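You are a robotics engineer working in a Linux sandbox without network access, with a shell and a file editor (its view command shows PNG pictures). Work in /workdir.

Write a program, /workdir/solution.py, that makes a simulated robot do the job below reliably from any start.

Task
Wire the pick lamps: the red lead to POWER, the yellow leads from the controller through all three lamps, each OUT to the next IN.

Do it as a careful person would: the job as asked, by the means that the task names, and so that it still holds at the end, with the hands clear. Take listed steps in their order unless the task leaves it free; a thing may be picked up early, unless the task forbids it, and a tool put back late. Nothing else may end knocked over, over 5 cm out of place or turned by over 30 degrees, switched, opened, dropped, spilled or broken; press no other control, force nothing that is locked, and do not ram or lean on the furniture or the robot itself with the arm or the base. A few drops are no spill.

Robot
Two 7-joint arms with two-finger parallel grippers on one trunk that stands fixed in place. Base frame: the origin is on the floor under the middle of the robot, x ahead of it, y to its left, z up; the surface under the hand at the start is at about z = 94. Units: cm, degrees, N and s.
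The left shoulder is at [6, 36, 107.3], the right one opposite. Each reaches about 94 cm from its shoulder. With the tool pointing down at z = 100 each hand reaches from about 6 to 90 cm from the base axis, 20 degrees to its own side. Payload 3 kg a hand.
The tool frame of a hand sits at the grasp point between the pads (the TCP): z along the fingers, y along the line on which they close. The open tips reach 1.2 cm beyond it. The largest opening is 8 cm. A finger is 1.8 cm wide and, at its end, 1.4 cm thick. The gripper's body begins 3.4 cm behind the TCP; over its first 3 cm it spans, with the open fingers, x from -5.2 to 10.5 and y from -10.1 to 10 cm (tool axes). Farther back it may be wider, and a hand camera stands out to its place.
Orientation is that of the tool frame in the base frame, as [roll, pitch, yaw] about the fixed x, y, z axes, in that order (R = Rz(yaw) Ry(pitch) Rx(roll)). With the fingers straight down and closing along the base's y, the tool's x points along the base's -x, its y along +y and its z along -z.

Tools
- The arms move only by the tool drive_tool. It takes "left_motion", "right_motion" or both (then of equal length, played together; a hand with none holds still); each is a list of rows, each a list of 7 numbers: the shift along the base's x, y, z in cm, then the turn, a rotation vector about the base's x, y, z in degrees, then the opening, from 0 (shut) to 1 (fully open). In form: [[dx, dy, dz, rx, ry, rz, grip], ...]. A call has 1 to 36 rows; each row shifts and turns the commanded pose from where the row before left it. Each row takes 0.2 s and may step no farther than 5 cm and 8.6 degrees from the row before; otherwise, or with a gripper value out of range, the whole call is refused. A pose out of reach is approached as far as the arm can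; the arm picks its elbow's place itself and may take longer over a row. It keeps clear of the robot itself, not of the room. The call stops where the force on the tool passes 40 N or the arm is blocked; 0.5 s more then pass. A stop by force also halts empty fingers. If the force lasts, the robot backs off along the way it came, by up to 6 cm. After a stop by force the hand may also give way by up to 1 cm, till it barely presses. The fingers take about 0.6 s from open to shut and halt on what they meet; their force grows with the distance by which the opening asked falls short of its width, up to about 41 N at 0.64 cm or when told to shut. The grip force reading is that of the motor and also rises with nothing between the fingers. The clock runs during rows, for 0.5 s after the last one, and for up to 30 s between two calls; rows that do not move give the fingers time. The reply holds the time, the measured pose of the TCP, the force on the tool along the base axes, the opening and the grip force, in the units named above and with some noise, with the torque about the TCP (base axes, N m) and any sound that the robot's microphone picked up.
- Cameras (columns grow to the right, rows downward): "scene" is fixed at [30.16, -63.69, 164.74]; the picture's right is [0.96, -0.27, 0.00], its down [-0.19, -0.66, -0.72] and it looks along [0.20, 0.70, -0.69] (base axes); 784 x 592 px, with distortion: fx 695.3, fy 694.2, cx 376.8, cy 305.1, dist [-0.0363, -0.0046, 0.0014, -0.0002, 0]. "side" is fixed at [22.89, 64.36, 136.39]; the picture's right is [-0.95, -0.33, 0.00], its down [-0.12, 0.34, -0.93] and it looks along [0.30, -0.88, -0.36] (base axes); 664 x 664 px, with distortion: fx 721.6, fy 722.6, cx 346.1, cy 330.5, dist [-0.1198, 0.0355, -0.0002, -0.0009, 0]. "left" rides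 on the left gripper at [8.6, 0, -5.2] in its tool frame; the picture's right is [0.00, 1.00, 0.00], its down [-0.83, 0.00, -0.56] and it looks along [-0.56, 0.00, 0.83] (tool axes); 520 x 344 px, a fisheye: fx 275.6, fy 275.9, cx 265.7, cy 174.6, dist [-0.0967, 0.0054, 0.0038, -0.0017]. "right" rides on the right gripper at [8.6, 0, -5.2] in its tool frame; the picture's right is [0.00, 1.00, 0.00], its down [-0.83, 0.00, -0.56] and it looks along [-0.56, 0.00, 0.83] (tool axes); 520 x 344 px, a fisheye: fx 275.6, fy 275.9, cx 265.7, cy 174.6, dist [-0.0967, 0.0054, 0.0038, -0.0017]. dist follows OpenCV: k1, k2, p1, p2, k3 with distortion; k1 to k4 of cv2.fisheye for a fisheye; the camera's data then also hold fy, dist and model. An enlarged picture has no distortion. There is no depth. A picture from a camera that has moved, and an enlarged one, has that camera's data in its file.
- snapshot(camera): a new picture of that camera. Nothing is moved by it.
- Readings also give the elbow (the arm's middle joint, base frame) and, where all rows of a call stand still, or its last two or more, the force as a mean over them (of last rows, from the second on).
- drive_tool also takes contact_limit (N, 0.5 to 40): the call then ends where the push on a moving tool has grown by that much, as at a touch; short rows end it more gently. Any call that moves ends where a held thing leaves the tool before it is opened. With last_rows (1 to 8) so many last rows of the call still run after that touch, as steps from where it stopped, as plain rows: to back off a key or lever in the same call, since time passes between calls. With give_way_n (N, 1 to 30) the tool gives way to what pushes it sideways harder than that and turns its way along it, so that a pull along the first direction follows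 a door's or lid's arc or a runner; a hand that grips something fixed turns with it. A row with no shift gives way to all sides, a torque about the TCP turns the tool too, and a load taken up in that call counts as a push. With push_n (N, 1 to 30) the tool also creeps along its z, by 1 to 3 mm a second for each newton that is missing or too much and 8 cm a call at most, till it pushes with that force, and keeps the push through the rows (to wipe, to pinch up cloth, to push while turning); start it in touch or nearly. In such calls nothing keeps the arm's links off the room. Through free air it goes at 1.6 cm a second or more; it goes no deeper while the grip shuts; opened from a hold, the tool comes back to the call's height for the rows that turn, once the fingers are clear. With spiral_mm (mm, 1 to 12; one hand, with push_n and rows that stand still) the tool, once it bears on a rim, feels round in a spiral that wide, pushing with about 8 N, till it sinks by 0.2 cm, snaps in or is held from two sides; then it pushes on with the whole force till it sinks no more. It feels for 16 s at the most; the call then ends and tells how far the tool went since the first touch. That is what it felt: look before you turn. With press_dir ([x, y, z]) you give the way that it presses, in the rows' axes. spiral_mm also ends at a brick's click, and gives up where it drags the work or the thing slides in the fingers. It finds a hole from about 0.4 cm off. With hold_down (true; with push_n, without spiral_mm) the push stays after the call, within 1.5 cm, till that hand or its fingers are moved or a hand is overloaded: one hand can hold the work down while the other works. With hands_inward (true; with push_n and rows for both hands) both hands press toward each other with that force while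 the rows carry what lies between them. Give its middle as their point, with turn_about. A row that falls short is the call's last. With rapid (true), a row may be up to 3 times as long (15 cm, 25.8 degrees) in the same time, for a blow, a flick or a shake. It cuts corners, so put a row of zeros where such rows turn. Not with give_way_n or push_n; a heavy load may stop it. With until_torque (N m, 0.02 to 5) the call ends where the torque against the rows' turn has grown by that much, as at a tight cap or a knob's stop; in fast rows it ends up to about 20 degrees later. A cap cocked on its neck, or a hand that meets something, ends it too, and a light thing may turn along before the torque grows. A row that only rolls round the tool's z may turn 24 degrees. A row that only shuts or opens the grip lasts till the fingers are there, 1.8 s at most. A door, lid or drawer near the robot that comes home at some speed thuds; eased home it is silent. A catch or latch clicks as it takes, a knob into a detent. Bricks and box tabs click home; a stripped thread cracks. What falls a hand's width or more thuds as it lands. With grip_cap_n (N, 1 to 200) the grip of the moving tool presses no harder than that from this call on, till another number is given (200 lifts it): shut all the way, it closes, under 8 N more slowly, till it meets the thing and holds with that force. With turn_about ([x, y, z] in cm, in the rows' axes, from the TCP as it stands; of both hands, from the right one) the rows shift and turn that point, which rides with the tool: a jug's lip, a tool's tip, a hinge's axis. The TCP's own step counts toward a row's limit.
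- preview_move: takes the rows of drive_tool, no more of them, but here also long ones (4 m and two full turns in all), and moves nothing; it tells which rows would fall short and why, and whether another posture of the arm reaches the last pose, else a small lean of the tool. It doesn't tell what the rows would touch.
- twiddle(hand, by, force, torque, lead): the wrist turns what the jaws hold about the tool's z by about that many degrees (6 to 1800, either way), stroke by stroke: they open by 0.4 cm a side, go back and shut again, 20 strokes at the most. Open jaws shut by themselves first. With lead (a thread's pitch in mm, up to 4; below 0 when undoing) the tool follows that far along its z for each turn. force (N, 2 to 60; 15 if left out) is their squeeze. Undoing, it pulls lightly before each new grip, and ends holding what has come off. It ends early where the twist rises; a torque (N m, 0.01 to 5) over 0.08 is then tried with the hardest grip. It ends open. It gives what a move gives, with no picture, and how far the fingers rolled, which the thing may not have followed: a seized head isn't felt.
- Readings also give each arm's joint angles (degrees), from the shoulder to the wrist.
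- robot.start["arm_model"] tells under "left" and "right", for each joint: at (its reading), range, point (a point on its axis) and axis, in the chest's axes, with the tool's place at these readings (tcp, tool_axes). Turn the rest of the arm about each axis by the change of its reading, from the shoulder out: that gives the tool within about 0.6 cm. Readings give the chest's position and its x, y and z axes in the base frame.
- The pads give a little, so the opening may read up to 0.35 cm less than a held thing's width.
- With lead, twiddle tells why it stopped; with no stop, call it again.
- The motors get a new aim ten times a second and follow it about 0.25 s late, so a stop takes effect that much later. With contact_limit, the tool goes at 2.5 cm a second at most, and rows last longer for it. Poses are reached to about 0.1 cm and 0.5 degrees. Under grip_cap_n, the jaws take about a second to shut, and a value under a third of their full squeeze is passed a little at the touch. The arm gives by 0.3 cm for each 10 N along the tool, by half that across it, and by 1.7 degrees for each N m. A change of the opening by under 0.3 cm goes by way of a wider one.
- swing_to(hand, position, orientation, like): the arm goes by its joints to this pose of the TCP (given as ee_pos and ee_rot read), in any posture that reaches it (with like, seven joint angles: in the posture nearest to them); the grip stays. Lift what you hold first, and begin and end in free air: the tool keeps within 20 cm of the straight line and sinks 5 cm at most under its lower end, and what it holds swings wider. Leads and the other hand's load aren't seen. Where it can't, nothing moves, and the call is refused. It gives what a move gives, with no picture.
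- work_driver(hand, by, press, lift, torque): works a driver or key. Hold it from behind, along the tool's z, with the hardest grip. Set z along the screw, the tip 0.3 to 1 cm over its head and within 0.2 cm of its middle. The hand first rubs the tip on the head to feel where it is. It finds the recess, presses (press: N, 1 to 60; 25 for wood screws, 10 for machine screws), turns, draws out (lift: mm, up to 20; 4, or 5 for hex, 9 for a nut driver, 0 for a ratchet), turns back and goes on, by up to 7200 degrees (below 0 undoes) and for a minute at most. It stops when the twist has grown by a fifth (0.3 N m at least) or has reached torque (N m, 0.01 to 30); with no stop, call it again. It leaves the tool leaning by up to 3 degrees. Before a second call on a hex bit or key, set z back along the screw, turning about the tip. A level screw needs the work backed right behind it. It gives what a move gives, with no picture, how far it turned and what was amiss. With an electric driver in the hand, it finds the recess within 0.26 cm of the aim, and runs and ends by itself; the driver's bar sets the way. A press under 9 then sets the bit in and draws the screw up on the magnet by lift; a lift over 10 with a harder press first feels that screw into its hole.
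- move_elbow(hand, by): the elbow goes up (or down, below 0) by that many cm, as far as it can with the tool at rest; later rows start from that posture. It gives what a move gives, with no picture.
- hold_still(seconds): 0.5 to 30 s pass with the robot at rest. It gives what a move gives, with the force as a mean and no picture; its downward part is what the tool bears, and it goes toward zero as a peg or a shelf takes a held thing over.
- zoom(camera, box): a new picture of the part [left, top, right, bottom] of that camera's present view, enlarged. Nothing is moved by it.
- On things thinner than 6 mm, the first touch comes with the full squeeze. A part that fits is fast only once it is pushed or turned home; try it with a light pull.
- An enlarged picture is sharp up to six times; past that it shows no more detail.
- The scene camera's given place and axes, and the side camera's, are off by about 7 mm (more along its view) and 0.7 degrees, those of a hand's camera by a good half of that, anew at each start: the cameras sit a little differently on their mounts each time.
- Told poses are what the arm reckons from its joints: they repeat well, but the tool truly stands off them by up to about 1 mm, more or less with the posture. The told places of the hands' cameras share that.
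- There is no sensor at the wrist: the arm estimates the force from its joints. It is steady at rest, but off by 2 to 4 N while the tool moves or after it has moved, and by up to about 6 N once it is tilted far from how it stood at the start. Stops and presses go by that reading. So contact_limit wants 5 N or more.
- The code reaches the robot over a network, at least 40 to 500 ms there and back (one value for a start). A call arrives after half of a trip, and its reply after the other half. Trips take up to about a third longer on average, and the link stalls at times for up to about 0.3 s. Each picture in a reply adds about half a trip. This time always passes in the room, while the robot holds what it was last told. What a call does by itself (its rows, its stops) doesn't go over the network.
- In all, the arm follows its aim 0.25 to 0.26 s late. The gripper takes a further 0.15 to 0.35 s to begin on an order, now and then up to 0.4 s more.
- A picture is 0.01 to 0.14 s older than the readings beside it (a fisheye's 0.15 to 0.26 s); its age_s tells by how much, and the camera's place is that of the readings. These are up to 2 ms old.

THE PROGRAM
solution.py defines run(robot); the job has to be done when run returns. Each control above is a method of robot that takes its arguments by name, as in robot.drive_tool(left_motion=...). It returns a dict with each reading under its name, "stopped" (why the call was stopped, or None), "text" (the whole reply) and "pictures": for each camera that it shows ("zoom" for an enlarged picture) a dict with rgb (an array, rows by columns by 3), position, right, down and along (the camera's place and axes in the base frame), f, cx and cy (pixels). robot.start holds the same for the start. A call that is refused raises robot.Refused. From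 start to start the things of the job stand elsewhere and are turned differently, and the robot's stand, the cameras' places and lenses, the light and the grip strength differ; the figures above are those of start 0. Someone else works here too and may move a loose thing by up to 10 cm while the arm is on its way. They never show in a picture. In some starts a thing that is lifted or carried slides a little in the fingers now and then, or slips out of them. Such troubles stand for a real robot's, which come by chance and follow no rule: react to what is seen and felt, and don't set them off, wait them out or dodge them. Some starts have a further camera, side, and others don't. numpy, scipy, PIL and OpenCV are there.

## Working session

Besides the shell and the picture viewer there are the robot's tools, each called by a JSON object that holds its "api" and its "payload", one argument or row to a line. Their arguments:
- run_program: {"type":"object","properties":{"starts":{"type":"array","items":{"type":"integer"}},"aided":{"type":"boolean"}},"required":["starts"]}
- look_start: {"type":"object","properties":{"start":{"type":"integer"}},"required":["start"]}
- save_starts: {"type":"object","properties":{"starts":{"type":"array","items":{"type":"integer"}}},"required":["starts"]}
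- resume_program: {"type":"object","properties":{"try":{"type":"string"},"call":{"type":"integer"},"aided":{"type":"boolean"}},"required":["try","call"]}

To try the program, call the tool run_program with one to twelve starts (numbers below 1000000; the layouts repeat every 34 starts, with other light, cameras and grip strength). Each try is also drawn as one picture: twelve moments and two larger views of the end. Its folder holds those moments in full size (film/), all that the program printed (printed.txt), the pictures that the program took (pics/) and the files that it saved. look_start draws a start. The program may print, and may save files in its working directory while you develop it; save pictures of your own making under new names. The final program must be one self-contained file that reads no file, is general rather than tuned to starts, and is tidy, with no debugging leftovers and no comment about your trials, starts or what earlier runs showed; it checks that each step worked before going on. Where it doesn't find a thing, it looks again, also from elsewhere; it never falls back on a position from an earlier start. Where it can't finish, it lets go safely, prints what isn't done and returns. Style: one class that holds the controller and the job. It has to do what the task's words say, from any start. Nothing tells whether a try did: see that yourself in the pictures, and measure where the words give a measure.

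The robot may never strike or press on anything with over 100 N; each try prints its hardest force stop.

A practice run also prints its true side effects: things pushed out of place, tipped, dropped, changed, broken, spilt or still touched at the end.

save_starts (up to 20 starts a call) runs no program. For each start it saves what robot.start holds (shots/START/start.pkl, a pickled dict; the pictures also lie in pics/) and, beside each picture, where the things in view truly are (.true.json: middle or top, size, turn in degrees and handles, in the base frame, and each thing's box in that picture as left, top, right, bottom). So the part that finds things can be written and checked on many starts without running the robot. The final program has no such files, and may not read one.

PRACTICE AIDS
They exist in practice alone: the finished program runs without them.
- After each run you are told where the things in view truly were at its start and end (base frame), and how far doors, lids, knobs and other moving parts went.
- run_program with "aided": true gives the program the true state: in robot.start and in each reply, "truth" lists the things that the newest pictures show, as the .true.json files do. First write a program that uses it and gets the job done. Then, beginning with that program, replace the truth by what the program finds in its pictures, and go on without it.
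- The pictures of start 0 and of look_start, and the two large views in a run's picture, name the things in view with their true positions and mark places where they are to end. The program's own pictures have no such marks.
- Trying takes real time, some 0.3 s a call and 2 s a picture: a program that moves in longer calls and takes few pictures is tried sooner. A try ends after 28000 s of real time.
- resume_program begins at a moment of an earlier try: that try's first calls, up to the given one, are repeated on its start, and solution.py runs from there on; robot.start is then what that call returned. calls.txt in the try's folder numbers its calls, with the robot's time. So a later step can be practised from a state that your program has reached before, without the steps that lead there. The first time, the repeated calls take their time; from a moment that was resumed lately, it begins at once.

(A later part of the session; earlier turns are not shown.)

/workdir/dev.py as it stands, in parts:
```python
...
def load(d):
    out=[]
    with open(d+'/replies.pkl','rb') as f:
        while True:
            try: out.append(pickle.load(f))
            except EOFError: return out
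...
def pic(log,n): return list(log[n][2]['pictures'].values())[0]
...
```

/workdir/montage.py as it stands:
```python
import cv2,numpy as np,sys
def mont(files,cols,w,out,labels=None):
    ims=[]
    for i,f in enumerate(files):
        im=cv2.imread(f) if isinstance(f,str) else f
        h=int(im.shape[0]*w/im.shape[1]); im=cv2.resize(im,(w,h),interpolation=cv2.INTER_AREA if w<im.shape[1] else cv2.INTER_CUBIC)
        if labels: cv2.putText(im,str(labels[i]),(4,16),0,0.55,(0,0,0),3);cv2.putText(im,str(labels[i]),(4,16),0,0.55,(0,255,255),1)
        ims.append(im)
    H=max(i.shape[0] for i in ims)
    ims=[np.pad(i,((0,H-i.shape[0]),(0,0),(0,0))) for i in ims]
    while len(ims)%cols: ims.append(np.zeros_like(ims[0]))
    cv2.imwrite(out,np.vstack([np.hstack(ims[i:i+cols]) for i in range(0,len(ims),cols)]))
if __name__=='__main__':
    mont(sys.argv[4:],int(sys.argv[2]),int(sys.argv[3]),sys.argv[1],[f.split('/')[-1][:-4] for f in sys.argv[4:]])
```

```bash
cd /workdir && cat > lg.sh <<'EOF'
#!/bin/bash
# lg.sh dir from to : compact log between two call numbers
awk -v a=$2 -v b=$3 '/^#/{n=substr($1,2)+0} n>=a && n<=b' runs/$1/log.txt | grep -v " snapshot \| zoom " | sed "s/'contact_limit'/lim/; s/, /,/g; s/ STOP stopped in row \([0-9]*\) ([a-z]* hand):/ STOP/; s/the force on the tool changed by as much.*/touch/" | cut -c1-170
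EOF
chmod +x lg.sh; ./lg.sh 013_start2 1 140 | grep -v "calibrate\|let_go\|survey" | head -150
```

```text
#1 park l d[-16.36,16.68,-8.69] -> [37.98,41.95,123.98] [-179.9,0.1,-180.0] F[-1.3,2.1,0.7] op 8.0 t2.9
#2 park r d[-17.46,-26.15,0.1] -> [37.96,-42.01,123.93] [179.9,0.1,-179.8] F[2.7,0.6,-0.1] op 8.0 t5.1
     ROW [59.36 21.19 97.6 ] 0.04 [0.23 0.04 0.52 0.16 0.22 0.01] 0.14
     P 0 r [49.83,20.95,94.79] ypr [3.0,-0.1,0.7] s0.73
     P 1 y [47.85,9.33,94.79] ypr [-18.4,-0.1,-0.9] s0.87 mate 4 $2.4
     P 2 y [48.9,-6.55,94.79] ypr [-2.0,0.1,-0.8] s0.83 mate 3 $2.5
     P 3 y [49.3,1.46,94.8] ypr [-5.8,0.1,-2.3] s0.77 mate 2 $2.5
     P 4 y [50.23,16.99,94.8] ypr [-17.1,-0.2,2.2] s0.67 mate 1 $2.4
     P 5 y [55.82,-6.13,94.8] ypr [-27.9,0.3,-0.8] s0.62
     GRASP r [49.83,20.95,94.79] ypr [3.0,-0.1,0.7] s0.73 -> cost 0.9 yaw 3 open 2.2 ahead 0.85 below 1.05
     GRASP r [49.83,20.95,94.79] ypr [3.0,-0.1,0.7] s0.73 -> cost 0.9 yaw 3 open 2.2 ahead 0.85 below 1.05
#17 take l d[2.63,-8.09,-17.64] -> [49.05,20.93,102.34] [-179.8,26.0,-176.8] F[-0.3,2.7,0.4] op 2.16 t28.8 cpu 4.8
     GRASP r [49.94,20.92,94.78] ypr [2.5,0.8,0.6] s0.73 -> cost 0.9 yaw 3 open 2.2 ahead 0.85 below 1.05
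#19 close_on l d[0.04,-0.04,-3.01] -> [49.02,20.82,99.34] [179.8,25.5,-177.5] F[0.0,1.4,1.2] op 2.16 t30.3
#20 close_on l d[0.07,0.07,-3.51] {lim: 8}-> [49.14,20.9,95.86] [179.8,25.0,-177.4] F[1.1,0.5,-0.1] op 2.16 t32.5
#21 close_on l d[0.0,0.0,0.0] -> [49.13,20.89,95.85] [179.8,25.0,-177.5] F[0.9,1.0,0.0] op 1.54 t33.7
#22 plug_in l d[0.0,0.0,4.81] -> [49.12,20.92,100.62] [179.8,25.0,-177.5] F[-0.8,1.1,-2.4] op 1.54 t35.0
#23 plug_in l d[4.69,0.27,0.03] -> [53.85,21.18,100.61] [-179.9,25.8,-179.8] F[-1.7,-0.4,-2.6] op 1.54 t36.0
#24 find_hole l d[-0.04,0.01,-3.06] -> [53.81,21.18,97.61] [-179.8,26.1,180.0] F[-0.9,0.8,-0.8] op 1.54 t37.5
     HELD r [54.84,21.19,96.59] ypr [0.0,-1.4,-0.5] s0.80 boot 1.00 vs expected [0.18,0.01,0.03]
     HOLE 0 [-0.0,0.02,0.04]
#26 plug_in l d[1.54,0.01,1.07] -> [55.31,21.15,98.69] [179.7,25.0,179.8] F[-0.8,0.5,-1.7] op 1.54 t39.7
#27 push_home l d[2.34,0.0,0.0] {lim: 16}-> [57.07,21.21,98.65] [179.6,24.7,179.5] F[-3.0,0.1,-0.8] op 1.54 t43.5 STOP touch
     TEXT heard: snap
     HOME True [-0.22,-0.01,0.03]
     P 0 r [57.73,21.18,97.6] ypr [0.3,-0.2,-0.0] s0.82 sock 0 gap 0.13
     P 1 y [47.85,9.33,94.79] ypr [-18.0,-0.1,-0.6] s0.87 mate 4 $2.4
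     P 2 y [48.92,-6.52,94.8] ypr [-2.7,0.2,-1.2] s0.81 mate 3 $3.2
     P 3 y [49.64,1.47,94.81] ypr [-1.4,-0.3,-2.6] s0.71 mate 2 $3.2
     P 4 y [50.25,16.99,94.8] ypr [-15.3,-0.1,1.6] s0.69 mate 1 $2.4
     P 5 y [55.83,-6.12,94.79] ypr [-28.3,0.2,-0.7] s0.63
     P 0 r [57.75,21.18,97.62] ypr [0.2,0.2,-0.5] s0.88 sock 0 gap 0.11
     P 1 y [50.25,16.97,94.84] ypr [-17.8,-1.8,2.1] s0.93 mate 4 $2.7
     P 2 y [48.92,-6.53,94.82] ypr [-3.7,0.3,-4.2] s0.82 mate 3 $2.5
     P 3 y [49.3,1.48,94.82] ypr [-4.5,-0.1,-2.4] s0.82 mate 2 $2.5
     P 4 y [47.89,9.36,94.8] ypr [-17.9,-0.5,1.8] s0.73 mate 1 $2.7
     P 5 y [55.84,-6.11,94.8] ypr [-24.8,-0.0,-1.8] s0.73 mate 6 $2.6
     P 6 y [52.62,-13.42,94.81] ypr [-27.7,0.6,-1.5] s0.71 mate 5 $2.6
     GRASP y [50.25,16.97,94.84] ypr [-17.8,-1.8,2.1] s0.93 -> cost 0.9 yaw -18 open 2.8 ahead 0.85 below 1.05
     GRASP y [50.25,16.97,94.84] ypr [-17.8,-1.8,2.1] s0.93 -> cost 0.9 yaw -18 open 2.8 ahead 0.85 below 1.05
#38 take l d[3.04,13.78,-17.62] -> [49.33,17.05,102.36] [179.8,27.8,162.2] F[-0.2,0.1,-1.7] op 2.83 t65.3 cpu 5.3
     GRASP y [50.3,16.98,94.8] ypr [-17.2,-0.6,1.2] s0.93 -> cost 1.0 yaw -17 open 2.8 ahead 0.85 below 1.05
#40 close_on l d[0.1,-0.01,-3.01] -> [49.43,17.06,99.39] [179.7,26.9,162.7] F[1.2,0.7,0.5] op 2.83 t66.9
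#41 close_on l d[0.0,-0.02,-3.54] {lim: 8}-> [49.44,17.04,95.8] [-179.7,26.6,162.9] F[-1.5,0.2,-0.4] op 2.83 t69.1
#42 close_on l d[0.0,0.0,0.0] -> [49.44,17.04,95.81] [-179.7,26.6,162.9] F[-1.1,0.0,-0.7] op 1.52 t70.4
#43 plug_in l d[0.0,0.0,4.83] -> [49.42,17.05,100.62] [-179.7,26.6,162.9] F[1.3,0.6,-1.8] op 1.52 t71.8
#44 plug_in l d[4.39,-2.26,0.03] -> [53.8,14.79,100.68] [179.7,25.6,179.9] F[-2.2,2.3,-1.7] op 1.52 t73.0
#45 find_hole l d[0.01,-0.0,-3.13] -> [53.83,14.82,97.56] [-179.8,26.2,-179.9] F[1.8,0.7,-0.9] op 1.52 t74.5
     HELD y [54.96,14.82,96.49] ypr [-0.1,-3.2,-0.1] s0.77 boot 1.00 vs expected [0.27,0.0,-0.03]
     HOLE 1 [-0.0,0.05,0.03]
#47 plug_in l d[1.47,0.01,1.2] -> [55.24,14.75,98.76] [-179.6,23.0,-179.6] F[0.2,0.3,-0.8] op 1.52 t76.9 cpu 1.1
#48 push_home l d[2.36,0.0,0.0] {lim: 16}-> [57.09,14.82,98.74] [-179.7,22.8,-179.6] F[-1.5,-0.9,-0.7] op 1.52 t80.7 STOP touch
     TEXT heard: snap
     HOME True [-0.29,0.01,0.02]
     P 0 r [57.68,21.13,97.61] ypr [0.6,0.3,-0.4] s0.87 sock 0 gap 0.18
     P 1 y [57.77,14.76,97.61] ypr [0.2,0.2,-0.2] s0.78 sock 1 gap 0.09 mate 5 $2.9
     P 2 y [49.28,1.44,94.8] ypr [-4.4,0.0,-1.6] s0.83 mate 6 $2.8
     P 3 y [52.59,-13.49,94.8] ypr [-27.8,0.6,-1.7] s0.77 mate 4 $2.7
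     P 4 y [55.82,-6.17,94.8] ypr [-24.8,-0.0,-2.0] s0.73 mate 3 $2.7
     P 5 y [52.35,5.36,94.79] ypr [-23.3,0.2,1.3] s0.70 mate 1 $2.9
     P 6 y [48.88,-6.57,94.82] ypr [-4.0,0.2,-3.0] s0.67 mate 2 $2.8
     GRASP y [52.35,5.36,94.79] ypr [-23.3,0.2,1.3] s0.70 -> cost 0.0 yaw -23 open 2.8 ahead 0.85 below 1.05
     GRASP y [52.35,5.36,94.79] ypr [-23.3,0.2,1.3] s0.70 -> cost 0.0 yaw -23 open 2.8 ahead 0.85 below 1.05
#55 take l d[5.19,2.39,-17.58] -> [51.61,5.74,102.4] [-179.8,25.7,157.0] F[-1.3,1.4,-0.8] op 2.82 t93.3 cpu 3.7
     GRASP y [52.37,5.39,94.8] ypr [-23.8,0.1,1.3] s0.70 -> cost 0.0 yaw -24 open 2.8 ahead 0.85 below 1.05
#57 close_on l d[-0.02,-0.0,-3.05] -> [51.53,5.73,99.38] [-179.9,25.7,156.2] F[-0.4,1.4,-0.6] op 2.82 t94.7
#58 close_on l d[0.06,0.01,-3.53] {lim: 8}-> [51.56,5.73,95.8] [179.8,26.1,156.1] F[0.8,1.3,-1.0] op 2.82 t96.9
#59 close_on l d[0.0,0.0,0.0] -> [51.57,5.73,95.79] [179.8,26.1,156.1] F[0.6,0.4,-1.4] op 1.52 t98.3
#60 plug_in l d[0.0,0.0,4.86] -> [51.66,5.74,100.62] [179.8,26.0,156.1] F[-0.9,1.3,-1.7] op 1.52 t99.6
#61 plug_in l d[2.16,2.15,0.03] -> [53.8,7.93,100.77] [180.0,25.9,-179.8] F[0.1,1.3,0.3] op 1.54 t101.0
#62 find_hole l d[0.02,-0.04,-3.22] -> [53.82,7.8,97.44] [180.0,25.9,-179.9] F[-0.1,1.6,0.4] op 1.54 t102.6
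     HELD y [55.12,7.81,96.45] ypr [0.2,-0.0,-0.2] s0.78 boot 1.00 vs expected [0.45,0.01,0.06]
     HOLE 2 [-0.0,0.04,0.02]
#64 plug_in l d[1.25,0.12,1.18] -> [55.09,7.99,98.63] [180.0,25.9,-179.9] F[-1.1,-0.1,-0.2] op 1.52 t104.4
#65 push_home l d[2.28,0.0,0.0] {lim: 16}-> [56.93,7.94,98.6] [179.9,25.9,179.6] F[-1.4,2.4,-1.1] op 1.52 t108.4 STOP touch
     TEXT heard: snap
     HOME True [-0.36,-0.01,0.01]
     P 0 r [57.73,21.08,97.63] ypr [1.0,0.3,0.2] s0.88 sock 0 gap 0.13
     P 1 y [57.76,14.73,97.63] ypr [0.6,0.1,0.3] s0.79 sock 1 gap 0.10 mate 2 $4.7
     P 2 y [57.76,7.87,97.63] ypr [-0.0,-0.0,0.2] s0.84 sock 2 gap 0.11 mate 1 $4.7
     P 3 y [49.32,1.46,94.8] ypr [-4.2,-0.1,-1.1] s0.82 mate 6 $2.7
     P 4 y [52.52,-13.45,94.88] ypr [-29.6,1.9,-4.3] s0.82 mate 5 $2.9
     P 5 y [55.76,-6.11,94.93] ypr [-24.7,1.2,-2.0] s0.77 mate 4 $2.9
     P 6 y [48.97,-6.56,94.83] ypr [-5.3,-0.3,-5.2] s0.69 mate 3 $2.7
#72 park l d[-8.39,22.65,4.03] -> [37.96,42.03,124.05] [-179.7,0.0,179.9] F[0.3,0.6,-1.5] op 2.82 t119.4 cpu 2.6
     ROW [59.43 21.21 97.6 ] -0.24 [ 0.22  0.18 -0.12  0.39  0.14 -0.08] 0.18
     P 0 r [57.81,21.2,97.6] ypr [1.1,0.3,-0.1] s0.91 sock 0 gap 0.13
     P 1 y [57.78,14.81,97.6] ypr [0.2,0.5,0.5] s0.87 sock 1 gap 0.13 mate 2 $4.7
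     P 2 y [57.77,7.91,97.61] ypr [-0.8,0.2,0.4] s0.88 sock 2 gap 0.10 mate 1 $4.7
     P 3 y [49.23,1.5,94.8] ypr [-4.7,-0.1,-1.4] s0.84 mate 5 $2.7
     P 4 y [55.75,-6.12,94.81] ypr [-24.5,-0.1,0.8] s0.82 mate 6 $2.4
     P 5 y [48.81,-6.5,94.8] ypr [-2.8,-0.1,0.6] s0.77 mate 3 $2.7
     P 6 y [52.5,-13.44,94.79] ypr [-23.0,-0.0,1.5] s0.70 mate 4 $2.4
     GRASP y [49.23,1.5,94.8] ypr [-4.7,-0.1,-1.4] s0.84 -> cost 0.0 yaw -5 open 2.8 ahead 0.85 below 1.05
     GRASP y [49.23,1.5,94.8] ypr [-4.7,-0.1,-1.4] s0.84 -> cost 0.0 yaw -5 open 2.8 ahead 0.85 below 1.05
#87 take r d[2.01,-4.54,-17.66] -> [48.35,1.52,102.37] [179.9,26.3,174.9] F[1.6,1.0,0.1] op 2.82 t142.8 cpu 2.9
     GRASP y [49.28,1.58,94.79] ypr [-5.0,-0.0,-0.3] s0.84 -> cost 0.0 yaw -5 open 2.8 ahead 0.85 below 1.05
#89 close_on r d[0.08,0.13,-3.03] -> [48.41,1.77,99.37] [-180.0,25.9,175.4] F[1.8,-1.4,-0.7] op 2.82 t144.1
#90 close_on r d[0.02,-0.12,-3.53] {lim: 8}-> [48.46,1.67,95.83] [179.9,25.8,174.9] F[0.9,0.8,1.4] op 2.82 t146.2
#91 close_on r d[0.0,0.0,0.0] -> [48.46,1.67,95.84] [179.9,25.8,174.9] F[1.4,0.7,1.4] op 1.54 t147.6
#92 plug_in r d[0.0,0.0,4.81] -> [48.4,1.65,100.58] [179.9,25.8,174.9] F[1.5,-0.1,-2.5] op 1.54 t149.0
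#93 plug_in r d[5.4,-0.12,0.07] -> [53.87,1.48,100.72] [-179.9,26.2,179.7] F[0.6,0.6,0.4] op 1.54 t150.1
#94 find_hole r d[-0.07,0.05,-3.17] -> [53.77,1.59,97.51] [-179.8,26.2,179.7] F[2.5,0.5,0.0] op 1.54 t151.7
     HELD y [54.91,1.62,96.49] ypr [-0.1,-1.4,-0.3] s0.74 boot 1.00 vs expected [0.29,0.05,0.02]
     HOLE 3 [0.0,0.09,0.04]
#96 plug_in r d[1.46,-0.02,1.18] -> [55.22,1.52,98.59] [179.4,24.8,179.4] F[-0.8,-0.2,-1.3] op 1.54 t153.5
#97 push_home r d[2.31,-0.01,0.0] {lim: 16}-> [56.98,1.56,98.69] [179.6,24.5,179.4] F[-14.9,-4.1,0.4] op 1.52 t157.4
     TEXT heard: snap
     HOME True [-0.25,-0.0,0.0]
     P 0 r [57.71,21.17,97.58] ypr [0.9,0.6,-0.3] s0.90 sock 0 gap 0.22
     P 1 y [57.81,14.79,97.58] ypr [0.4,0.4,0.4] s0.88 sock 1 gap 0.09 mate 2 $5.1
     P 2 y [57.75,7.89,97.58] ypr [-0.5,0.4,0.5] s0.88 sock 2 gap 0.12 mate 1 $5.1
     P 3 y [57.72,1.45,97.6] ypr [-0.4,0.2,-0.3] s0.81 sock 3 gap 0.12 mate 5 $2.7
     P 4 y [55.74,-6.14,94.8] ypr [-25.0,0.1,0.6] s0.82 mate 6 $2.8
     P 5 y [51.22,-8.58,94.8] ypr [-29.6,0.2,1.4] s0.72 mate 3 $2.7
     P 6 y [52.95,-13.66,94.8] ypr [-22.8,-0.0,1.3] s0.64 mate 4 $2.8
     GRASP y [51.22,-8.58,94.8] ypr [-29.6,0.2,1.4] s0.72 -> cost 0.0 yaw -30 open 2.8 ahead 0.85 below 1.05
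     GRASP y [51.22,-8.58,94.8] ypr [-29.6,0.2,1.4] s0.72 -> cost 0.0 yaw -30 open 2.8 ahead 0.85 below 1.05
#104 take r d[4.12,1.75,-17.54] -> [50.53,-8.14,102.39] [179.8,25.7,150.3] F[1.4,1.4,0.3] op 2.82 t171.4 cpu 3.9
     GRASP y [51.29,-8.48,94.79] ypr [-30.1,-0.0,1.2] s0.72 -> cost 0.0 yaw -30 open 2.8 ahead 0.85 below 1.05
#106 close_on r d[0.03,0.09,-3.05] -> [50.47,-8.02,99.32] [-180.0,26.2,149.9] F[0.9,1.5,1.0] op 2.82 t173.0
#107 close_on r d[0.09,-0.03,-3.48] {lim: 8}-> [50.55,-8.08,95.85] [-180.0,26.2,149.9] F[-0.7,1.1,0.4] op 2.82 t175.0
#108 close_on r d[0.0,0.0,0.0] -> [50.59,-8.11,95.8] [-180.0,26.2,149.9] F[-0.2,1.9,-0.6] op 1.52 t176.3
#109 plug_in r d[0.0,0.0,4.85] -> [50.61,-8.05,100.64] [-180.0,26.1,149.9] F[1.5,2.0,0.5] op 1.52 t177.7
#110 plug_in r d[3.16,2.68,0.01] -> [53.79,-5.35,100.64] [-179.9,25.8,-179.9] F[0.9,-0.5,0.6] op 1.52 t179.1
#111 find_hole r d[-0.02,-0.02,-3.09] -> [53.7,-5.43,97.52] [-180.0,26.2,179.9] F[2.7,1.0,1.1] op 1.52 t180.6
     HELD y [54.79,-5.4,96.58] ypr [-0.4,0.8,-0.0] s0.62 boot 0.87 vs expected [0.24,0.03,0.11]
     HOLE 4 [0.0,0.06,0.07]
#113 plug_in r d[1.51,0.08,1.07] -> [55.21,-5.34,98.64] [180.0,26.7,179.9] F[0.4,0.6,-2.2] op 1.52 t182.5
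#114 push_home r d[2.31,-0.01,0.0] {lim: 16}-> [57.0,-5.32,98.57] [-179.8,26.3,180.0] F[-14.2,-2.8,-1.6] op 1.52 t186.2
     TEXT heard: snap
     HOME True [-0.28,-0.03,0.03]
     P 0 r [57.78,21.19,97.58] ypr [0.7,0.5,-0.2] s0.92 sock 0 gap 0.15
     P 1 y [57.84,14.79,97.58] ypr [0.1,0.4,0.4] s0.88 sock 1 gap 0.07 mate 2 $4.6
     P 2 y [57.77,7.88,97.58] ypr [-0.9,0.3,0.3] s0.87 sock 2 gap 0.10 mate 1 $4.6
     P 3 y [57.76,1.45,97.59] ypr [-0.9,-0.2,0.1] s0.87 sock 3 gap 0.09 mate 4 $4.1
     P 4 y [57.75,-5.46,97.59] ypr [-0.3,-0.1,-0.0] s0.81 sock 4 gap 0.07 mate 3 $4.1
     P 5 y [52.54,-13.49,94.79] ypr [-23.3,0.0,0.5] s0.71 mate 6 $2.4
     P 6 y [55.75,-6.14,94.89] ypr [-25.3,0.8,-1.5] s0.69 mate 5 $2.4
     P 0 r [57.65,21.09,97.59] ypr [-0.2,0.2,-0.2] s0.85 sock 0 gap 0.28
     P 1 y [57.79,14.72,97.59] ypr [0.0,0.7,-0.0] s0.87 sock 1 gap 0.11 mate 2 $8.5
     P 2 y [57.78,7.83,97.6] ypr [0.2,0.6,0.1] s0.89 sock 2 gap 0.09 mate 1 $8.5
     P 3 y [57.82,1.42,97.6] ypr [0.6,0.4,0.4] s0.87 sock 3 gap 0.03 mate 4 $4.6
     P 4 y [57.7,-5.5,97.61] ypr [0.1,0.1,0.5] s0.86 sock 4 gap 0.12 mate 3 $4.6
     P 5 y [52.41,-13.5,94.94] ypr [-24.1,-0.3,0.5] s0.83 mate 6 $2.4
     P 6 y [55.77,-6.18,94.8] ypr [-23.6,-0.0,0.1] s0.82 mate 5 $2.4
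     GRASP y [55.77,-6.18,94.8] ypr [-23.6,-0.0,0.1] s0.82 -> cost 6.9 yaw -16 open 3.4 ahead 0.85 below 1.05
     GRASP y [55.77,-6.18,94.8] ypr [-23.6,-0.0,0.1] s0.82 -> cost 6.9 yaw -16 open 3.4 ahead 0.85 below 1.05
#125 take r d[8.67,17.55,-17.61] -> [55.05,-5.57,102.31] [-179.9,25.6,164.5] F[1.8,1.3,0.3] op 3.42 t205.8 cpu 3.6
     GRASP y [55.79,-6.07,94.8] ypr [-23.8,0.0,0.2] s0.82 -> cost 6.6 yaw -16 open 3.4 ahead 0.85 below 1.05
```

View /workdir/runs/013_start2/film.png

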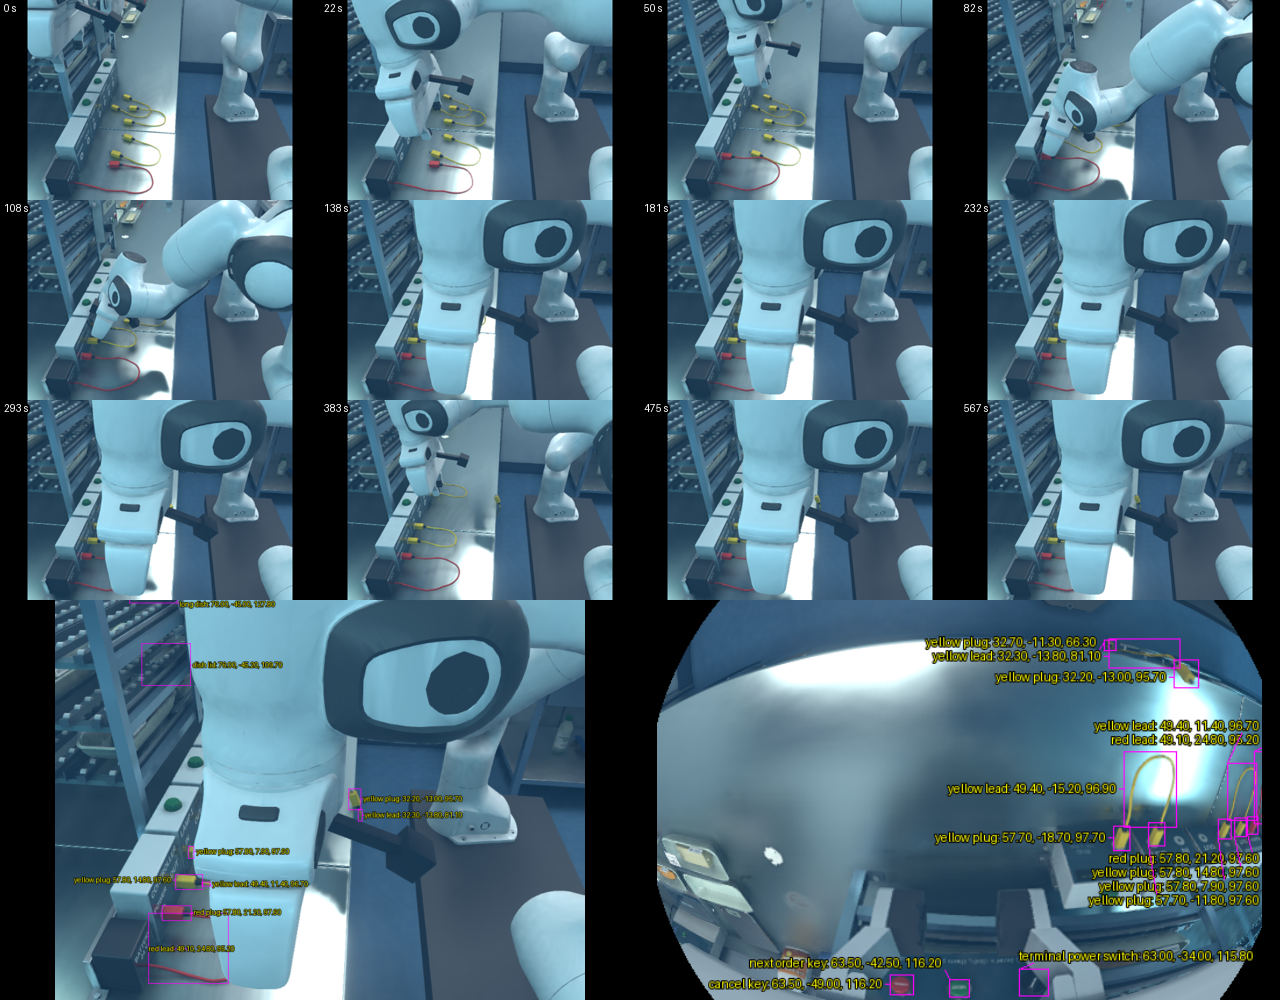

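```bash
cd /workdir && ./lg.sh 013_start2 125 175 | grep -v " P [012] " | head -90; python - <<'EOF'
import dev,cv2,numpy as np
from montage import mont
log=dev.load('runs/013_start2')
ns=[n for n in range(121,175) if log[n][0] in('snapshot','zoom')][:12]
mont([np.ascontiguousarray(dev.pic(log,n)['rgb'][...,::-1]) for n in ns],4,400,'v/t2.png',ns)
EOF
```

```text
#125 take r d[8.67,17.55,-17.61] -> [55.05,-5.57,102.31] [-179.9,25.6,164.5] F[1.8,1.3,0.3] op 3.42 t205.8 cpu 3.6
     GRASP y [55.79,-6.07,94.8] ypr [-23.8,0.0,0.2] s0.82 -> cost 6.6 yaw -16 open 3.4 ahead 0.85 below 1.05
#127 close_on r d[-0.04,-0.15,-2.96] -> [55.04,-5.8,99.32] [179.8,26.0,163.9] F[2.4,0.6,0.6] op 3.42 t207.3
#128 close_on r d[-0.03,0.08,-3.47] {lim: 8}-> [55.01,-5.68,95.93] [179.8,26.0,163.8] F[1.3,0.9,1.4] op 3.42 t209.3
#129 close_on r d[0.0,0.0,0.0] -> [55.0,-5.66,95.86] [179.8,26.0,163.8] F[2.6,0.3,1.1] op 1.52 t211.0
#130 plug_in r d[0.0,0.0,4.79] -> [54.95,-5.69,100.65] [179.9,25.9,164.1] F[-1.5,0.1,-3.2] op 1.52 t212.4
     TEXT heard: pop
#131 plug_in r d[-1.21,-6.08,0.0] -> [53.74,-11.81,100.68] [-179.7,26.2,179.9] F[2.2,2.0,-1.5] op 1.52 t213.8
#132 find_hole r d[0.0,0.04,-3.13] -> [53.76,-11.72,97.58] [179.9,26.1,179.6] F[1.8,-0.5,0.6] op 1.52 t215.3
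     HELD y [54.73,-11.69,96.38] ypr [-0.3,7.7,0.1] s0.64 boot 1.00 vs expected [0.11,0.03,-0.15]
#134 find_hole r d[-1.09,-0.08,-0.22] -> [52.75,-11.83,97.38] [179.9,33.7,180.0] F[3.4,0.4,-2.8] op 1.52 t217.4
     HELD y [54.01,-11.79,96.31] ypr [0.0,0.2,0.1] s0.69 boot 1.00 vs expected [0.14,0.0,-0.0]
     HOLE 5 [0.0,0.08,0.06]
#136 plug_in r d[2.28,0.1,1.34] -> [54.96,-11.74,98.62] [180.0,33.6,179.5] F[-0.2,0.6,-1.8] op 1.52 t219.5
#137 push_home r d[2.37,-0.01,0.0] {lim: 16}-> [55.96,-11.72,98.7] [179.9,33.6,179.5] F[-1.3,-0.4,-0.2] op 1.52 t222.2 STOP touch
#138 push_home r d[1.37,-0.01,0.0] {lim: 24}-> [56.05,-11.64,98.78] [-179.9,33.5,179.5] F[-4.3,-0.3,2.5] op 1.52 t223.7 STOP touch
     HOME False [0.49,-0.09,-0.05]
Trying again: the plug did not go home.
#139 plug_in r d[-2.0,0.01,0.0] -> [54.15,-11.76,98.64] [-180.0,34.0,179.5] F[3.6,0.2,-1.2] op 1.52 t224.9
#140 find_hole r d[-0.82,-0.04,-1.08] -> [53.27,-11.79,97.54] [-179.9,33.5,180.0] F[2.6,0.5,-2.3] op 1.52 t226.0
     HELD y [54.5,-11.76,96.47] ypr [-0.1,0.4,-0.2] s0.69 boot 1.00 vs expected [-0.02,-0.0,-0.0]
     HOLE 5 [0.0,0.08,0.06]
#142 plug_in r d[1.78,0.06,1.18] -> [55.04,-11.77,98.74] [-180.0,34.0,-180.0] F[-0.1,1.9,-2.1] op 1.52 t228.2
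#143 push_home r d[2.31,-0.01,0.0] {lim: 16}-> [56.8,-11.71,98.86] [179.5,34.1,179.6] F[-4.0,-0.1,3.8] op 1.52 t232.0 STOP touch
     TEXT heard: snap
     HOME True [-0.25,-0.04,-0.14]
#144 let_go r d[0.0,0.0,0.0] -> [56.75,-11.7,98.89] [179.5,34.0,179.8] F[-1.5,1.2,0.6] op 2.82 t234.2
#145 let_go r d[-0.7,0.0,7.0] -> [56.14,-11.74,105.72] [179.8,34.0,179.6] F[3.7,0.8,-2.6] op 2.82 t235.5
#146 survey r d[-9.83,4.55,14.28] -> [46.37,-7.23,120.03] [179.7,-13.9,179.7] F[1.4,-0.5,-1.2] op 2.82 t237.9
     TEXT heard: pop
#148 survey r d[-0.13,-15.96,-0.03] -> [46.18,-23.16,120.0] [-179.9,-13.9,179.7] F[1.8,3.0,1.4] op 2.82 t239.8
     P 3 y [57.74,-11.84,97.61] ypr [0.4,0.5,-0.1] s0.79 sock 5 gap 0.05 mate 4 $3.3
     P 4 y [56.59,-16.43,94.79] ypr [16.1,-0.0,-0.4] s0.76 mate 3 $3.3
     GRASP y [56.59,-16.43,94.79] ypr [16.1,-0.0,-0.4] s0.76 -> cost 0.9 yaw 8 open 2.8 ahead 0.85 below 1.05
     GRASP y [56.59,-16.43,94.79] ypr [16.1,-0.0,-0.4] s0.76 -> cost 0.9 yaw 8 open 2.8 ahead 0.85 below 1.05
#150 take r d[9.59,6.49,-17.66] -> [55.83,-16.66,102.35] [-179.8,25.7,-171.8] F[2.8,0.3,0.0] op 2.82 t245.3 cpu 3.2
     GRASP y [56.65,-16.28,94.79] ypr [14.7,0.3,-0.3] s0.76 -> cost 0.9 yaw 15 open 2.8 ahead 1.10 below 1.05
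#152 close_on r d[-0.24,0.1,-3.01] -> [55.64,-16.5,99.37] [179.7,25.8,-165.2] F[-0.4,1.1,0.1] op 2.82 t246.8
#153 close_on r d[-0.05,-0.06,-3.53] {lim: 8}-> [55.52,-16.66,95.82] [-179.6,25.6,-165.0] F[-0.4,0.8,-1.2] op 2.82 t249.0
#154 close_on r d[0.0,0.0,0.0] -> [55.53,-16.68,95.79] [-179.7,25.6,-165.5] F[0.8,0.7,-1.5] op 1.52 t250.3
#155 plug_in r d[0.0,0.0,4.87] -> [55.56,-16.62,100.72] [-179.6,25.6,-165.5] F[1.9,0.3,-3.3] op 1.52 t251.7
#156 plug_in r d[-2.1,-2.05,-0.07] -> [53.44,-18.7,100.61] [179.8,26.2,-180.0] F[1.9,1.0,-3.0] op 1.52 t252.8
#157 find_hole r d[0.02,0.03,-3.06] -> [53.48,-18.7,97.59] [179.9,26.1,179.6] F[1.8,1.1,0.1] op 1.52 t254.4
     HELD y [55.42,-18.64,96.54] ypr [-0.8,-3.0,0.2] s0.55 boot 0.93 vs expected [0.84,0.07,-0.0]
     HOLE 6 [0.0,0.08,0.04]
#159 plug_in r d[0.9,0.02,1.2] -> [54.4,-18.62,98.8] [-179.6,22.8,-179.8] F[2.0,0.4,-1.8] op 1.52 t256.3
#160 push_home r d[2.29,-0.01,0.0] {lim: 16}-> [56.26,-18.69,98.74] [-179.5,22.6,-179.9] F[-11.8,-0.5,0.8] op 1.52 t260.1
#161 push_home r d[0.43,-0.0,0.0] {lim: 24}-> [56.64,-18.68,98.75] [-179.5,22.5,180.0] F[-15.2,-2.9,-0.2] op 1.5 t261.2
     TEXT heard: snap
     HOME True [-0.75,0.01,0.06]
#162 let_go r d[0.0,0.0,0.0] -> [56.64,-18.68,98.75] [-179.5,22.5,180.0] F[0.6,0.9,-0.2] op 2.82 t263.0
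#163 let_go r d[-0.7,0.0,7.0] -> [56.36,-18.69,105.74] [-179.6,23.0,-179.6] F[2.7,-0.1,-1.1] op 2.82 t264.2
#164 survey r d[-10.12,-4.5,14.26] -> [46.24,-23.08,120.06] [-180.0,-14.1,179.8] F[0.7,1.8,0.5] op 2.82 t266.1
#166 survey r d[0.07,15.89,-0.06] -> [46.34,-7.24,119.93] [-180.0,-14.1,179.8] F[0.7,0.0,0.3] op 2.82 t268.0
     P 3 y [57.72,-11.85,97.61] ypr [-0.6,-0.1,-0.0] s0.80 sock 5 gap 0.07 mate 4 $4.3
     P 4 y [57.76,-18.79,97.61] ypr [0.7,0.2,-0.3] s0.84 sock 6 gap -0.00 mate 3 $4.3
     P 5 y [34.86,-9.51,94.8] ypr [111.2,0.1,1.4] s0.92 mate 6 $3.5
     P 6 y [38.95,-9.18,95.22] ypr [174.2,0.9,-0.7] s0.74 mate 5 $3.5
#168 park r d[-8.34,-34.76,4.07] -> [37.88,-42.03,124.05] [179.5,0.2,179.9] F[1.0,2.6,1.0] op 2.82 t273.7 cpu 3.1
#169 survey l d[8.42,-12.76,-4.05] -> [46.41,29.24,119.96] [-179.9,-13.9,180.0] F[-0.7,1.2,-0.4] op 2.82 t275.5
#171 survey l d[-0.05,-16.04,0.04] -> [46.37,13.16,120.03] [-179.9,-13.9,180.0] F[-0.9,0.2,0.4] op 2.82 t277.5
     P 3 y [57.99,-11.86,97.6] ypr [0.8,0.2,0.1] s0.89 sock 5 gap -0.11 mate 4 $4.7
     P 4 y [58.06,-18.8,97.61] ypr [1.3,0.5,0.0] s0.94 sock 6 gap -0.17 mate 3 $4.7
     P 5 y [35.0,-9.46,94.83] ypr [108.1,-1.3,2.6] s0.87 mate 6 $5.3
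     P 6 y [39.11,-9.58,94.98] ypr [151.3,0.8,1.4] s0.70 mate 5 $5.3
#173 survey l d[-0.01,6.17,-0.03] -> [46.31,19.36,120.0] [179.7,-14.4,-180.0] F[-1.4,-0.9,0.7] op 2.82 t282.0 cpu 3.0
#175 survey l d[0.06,-16.03,0.0] -> [46.33,3.25,119.95] [-180.0,-13.9,180.0] F[-0.3,0.2,-0.4] op 2.82 t284.0
```

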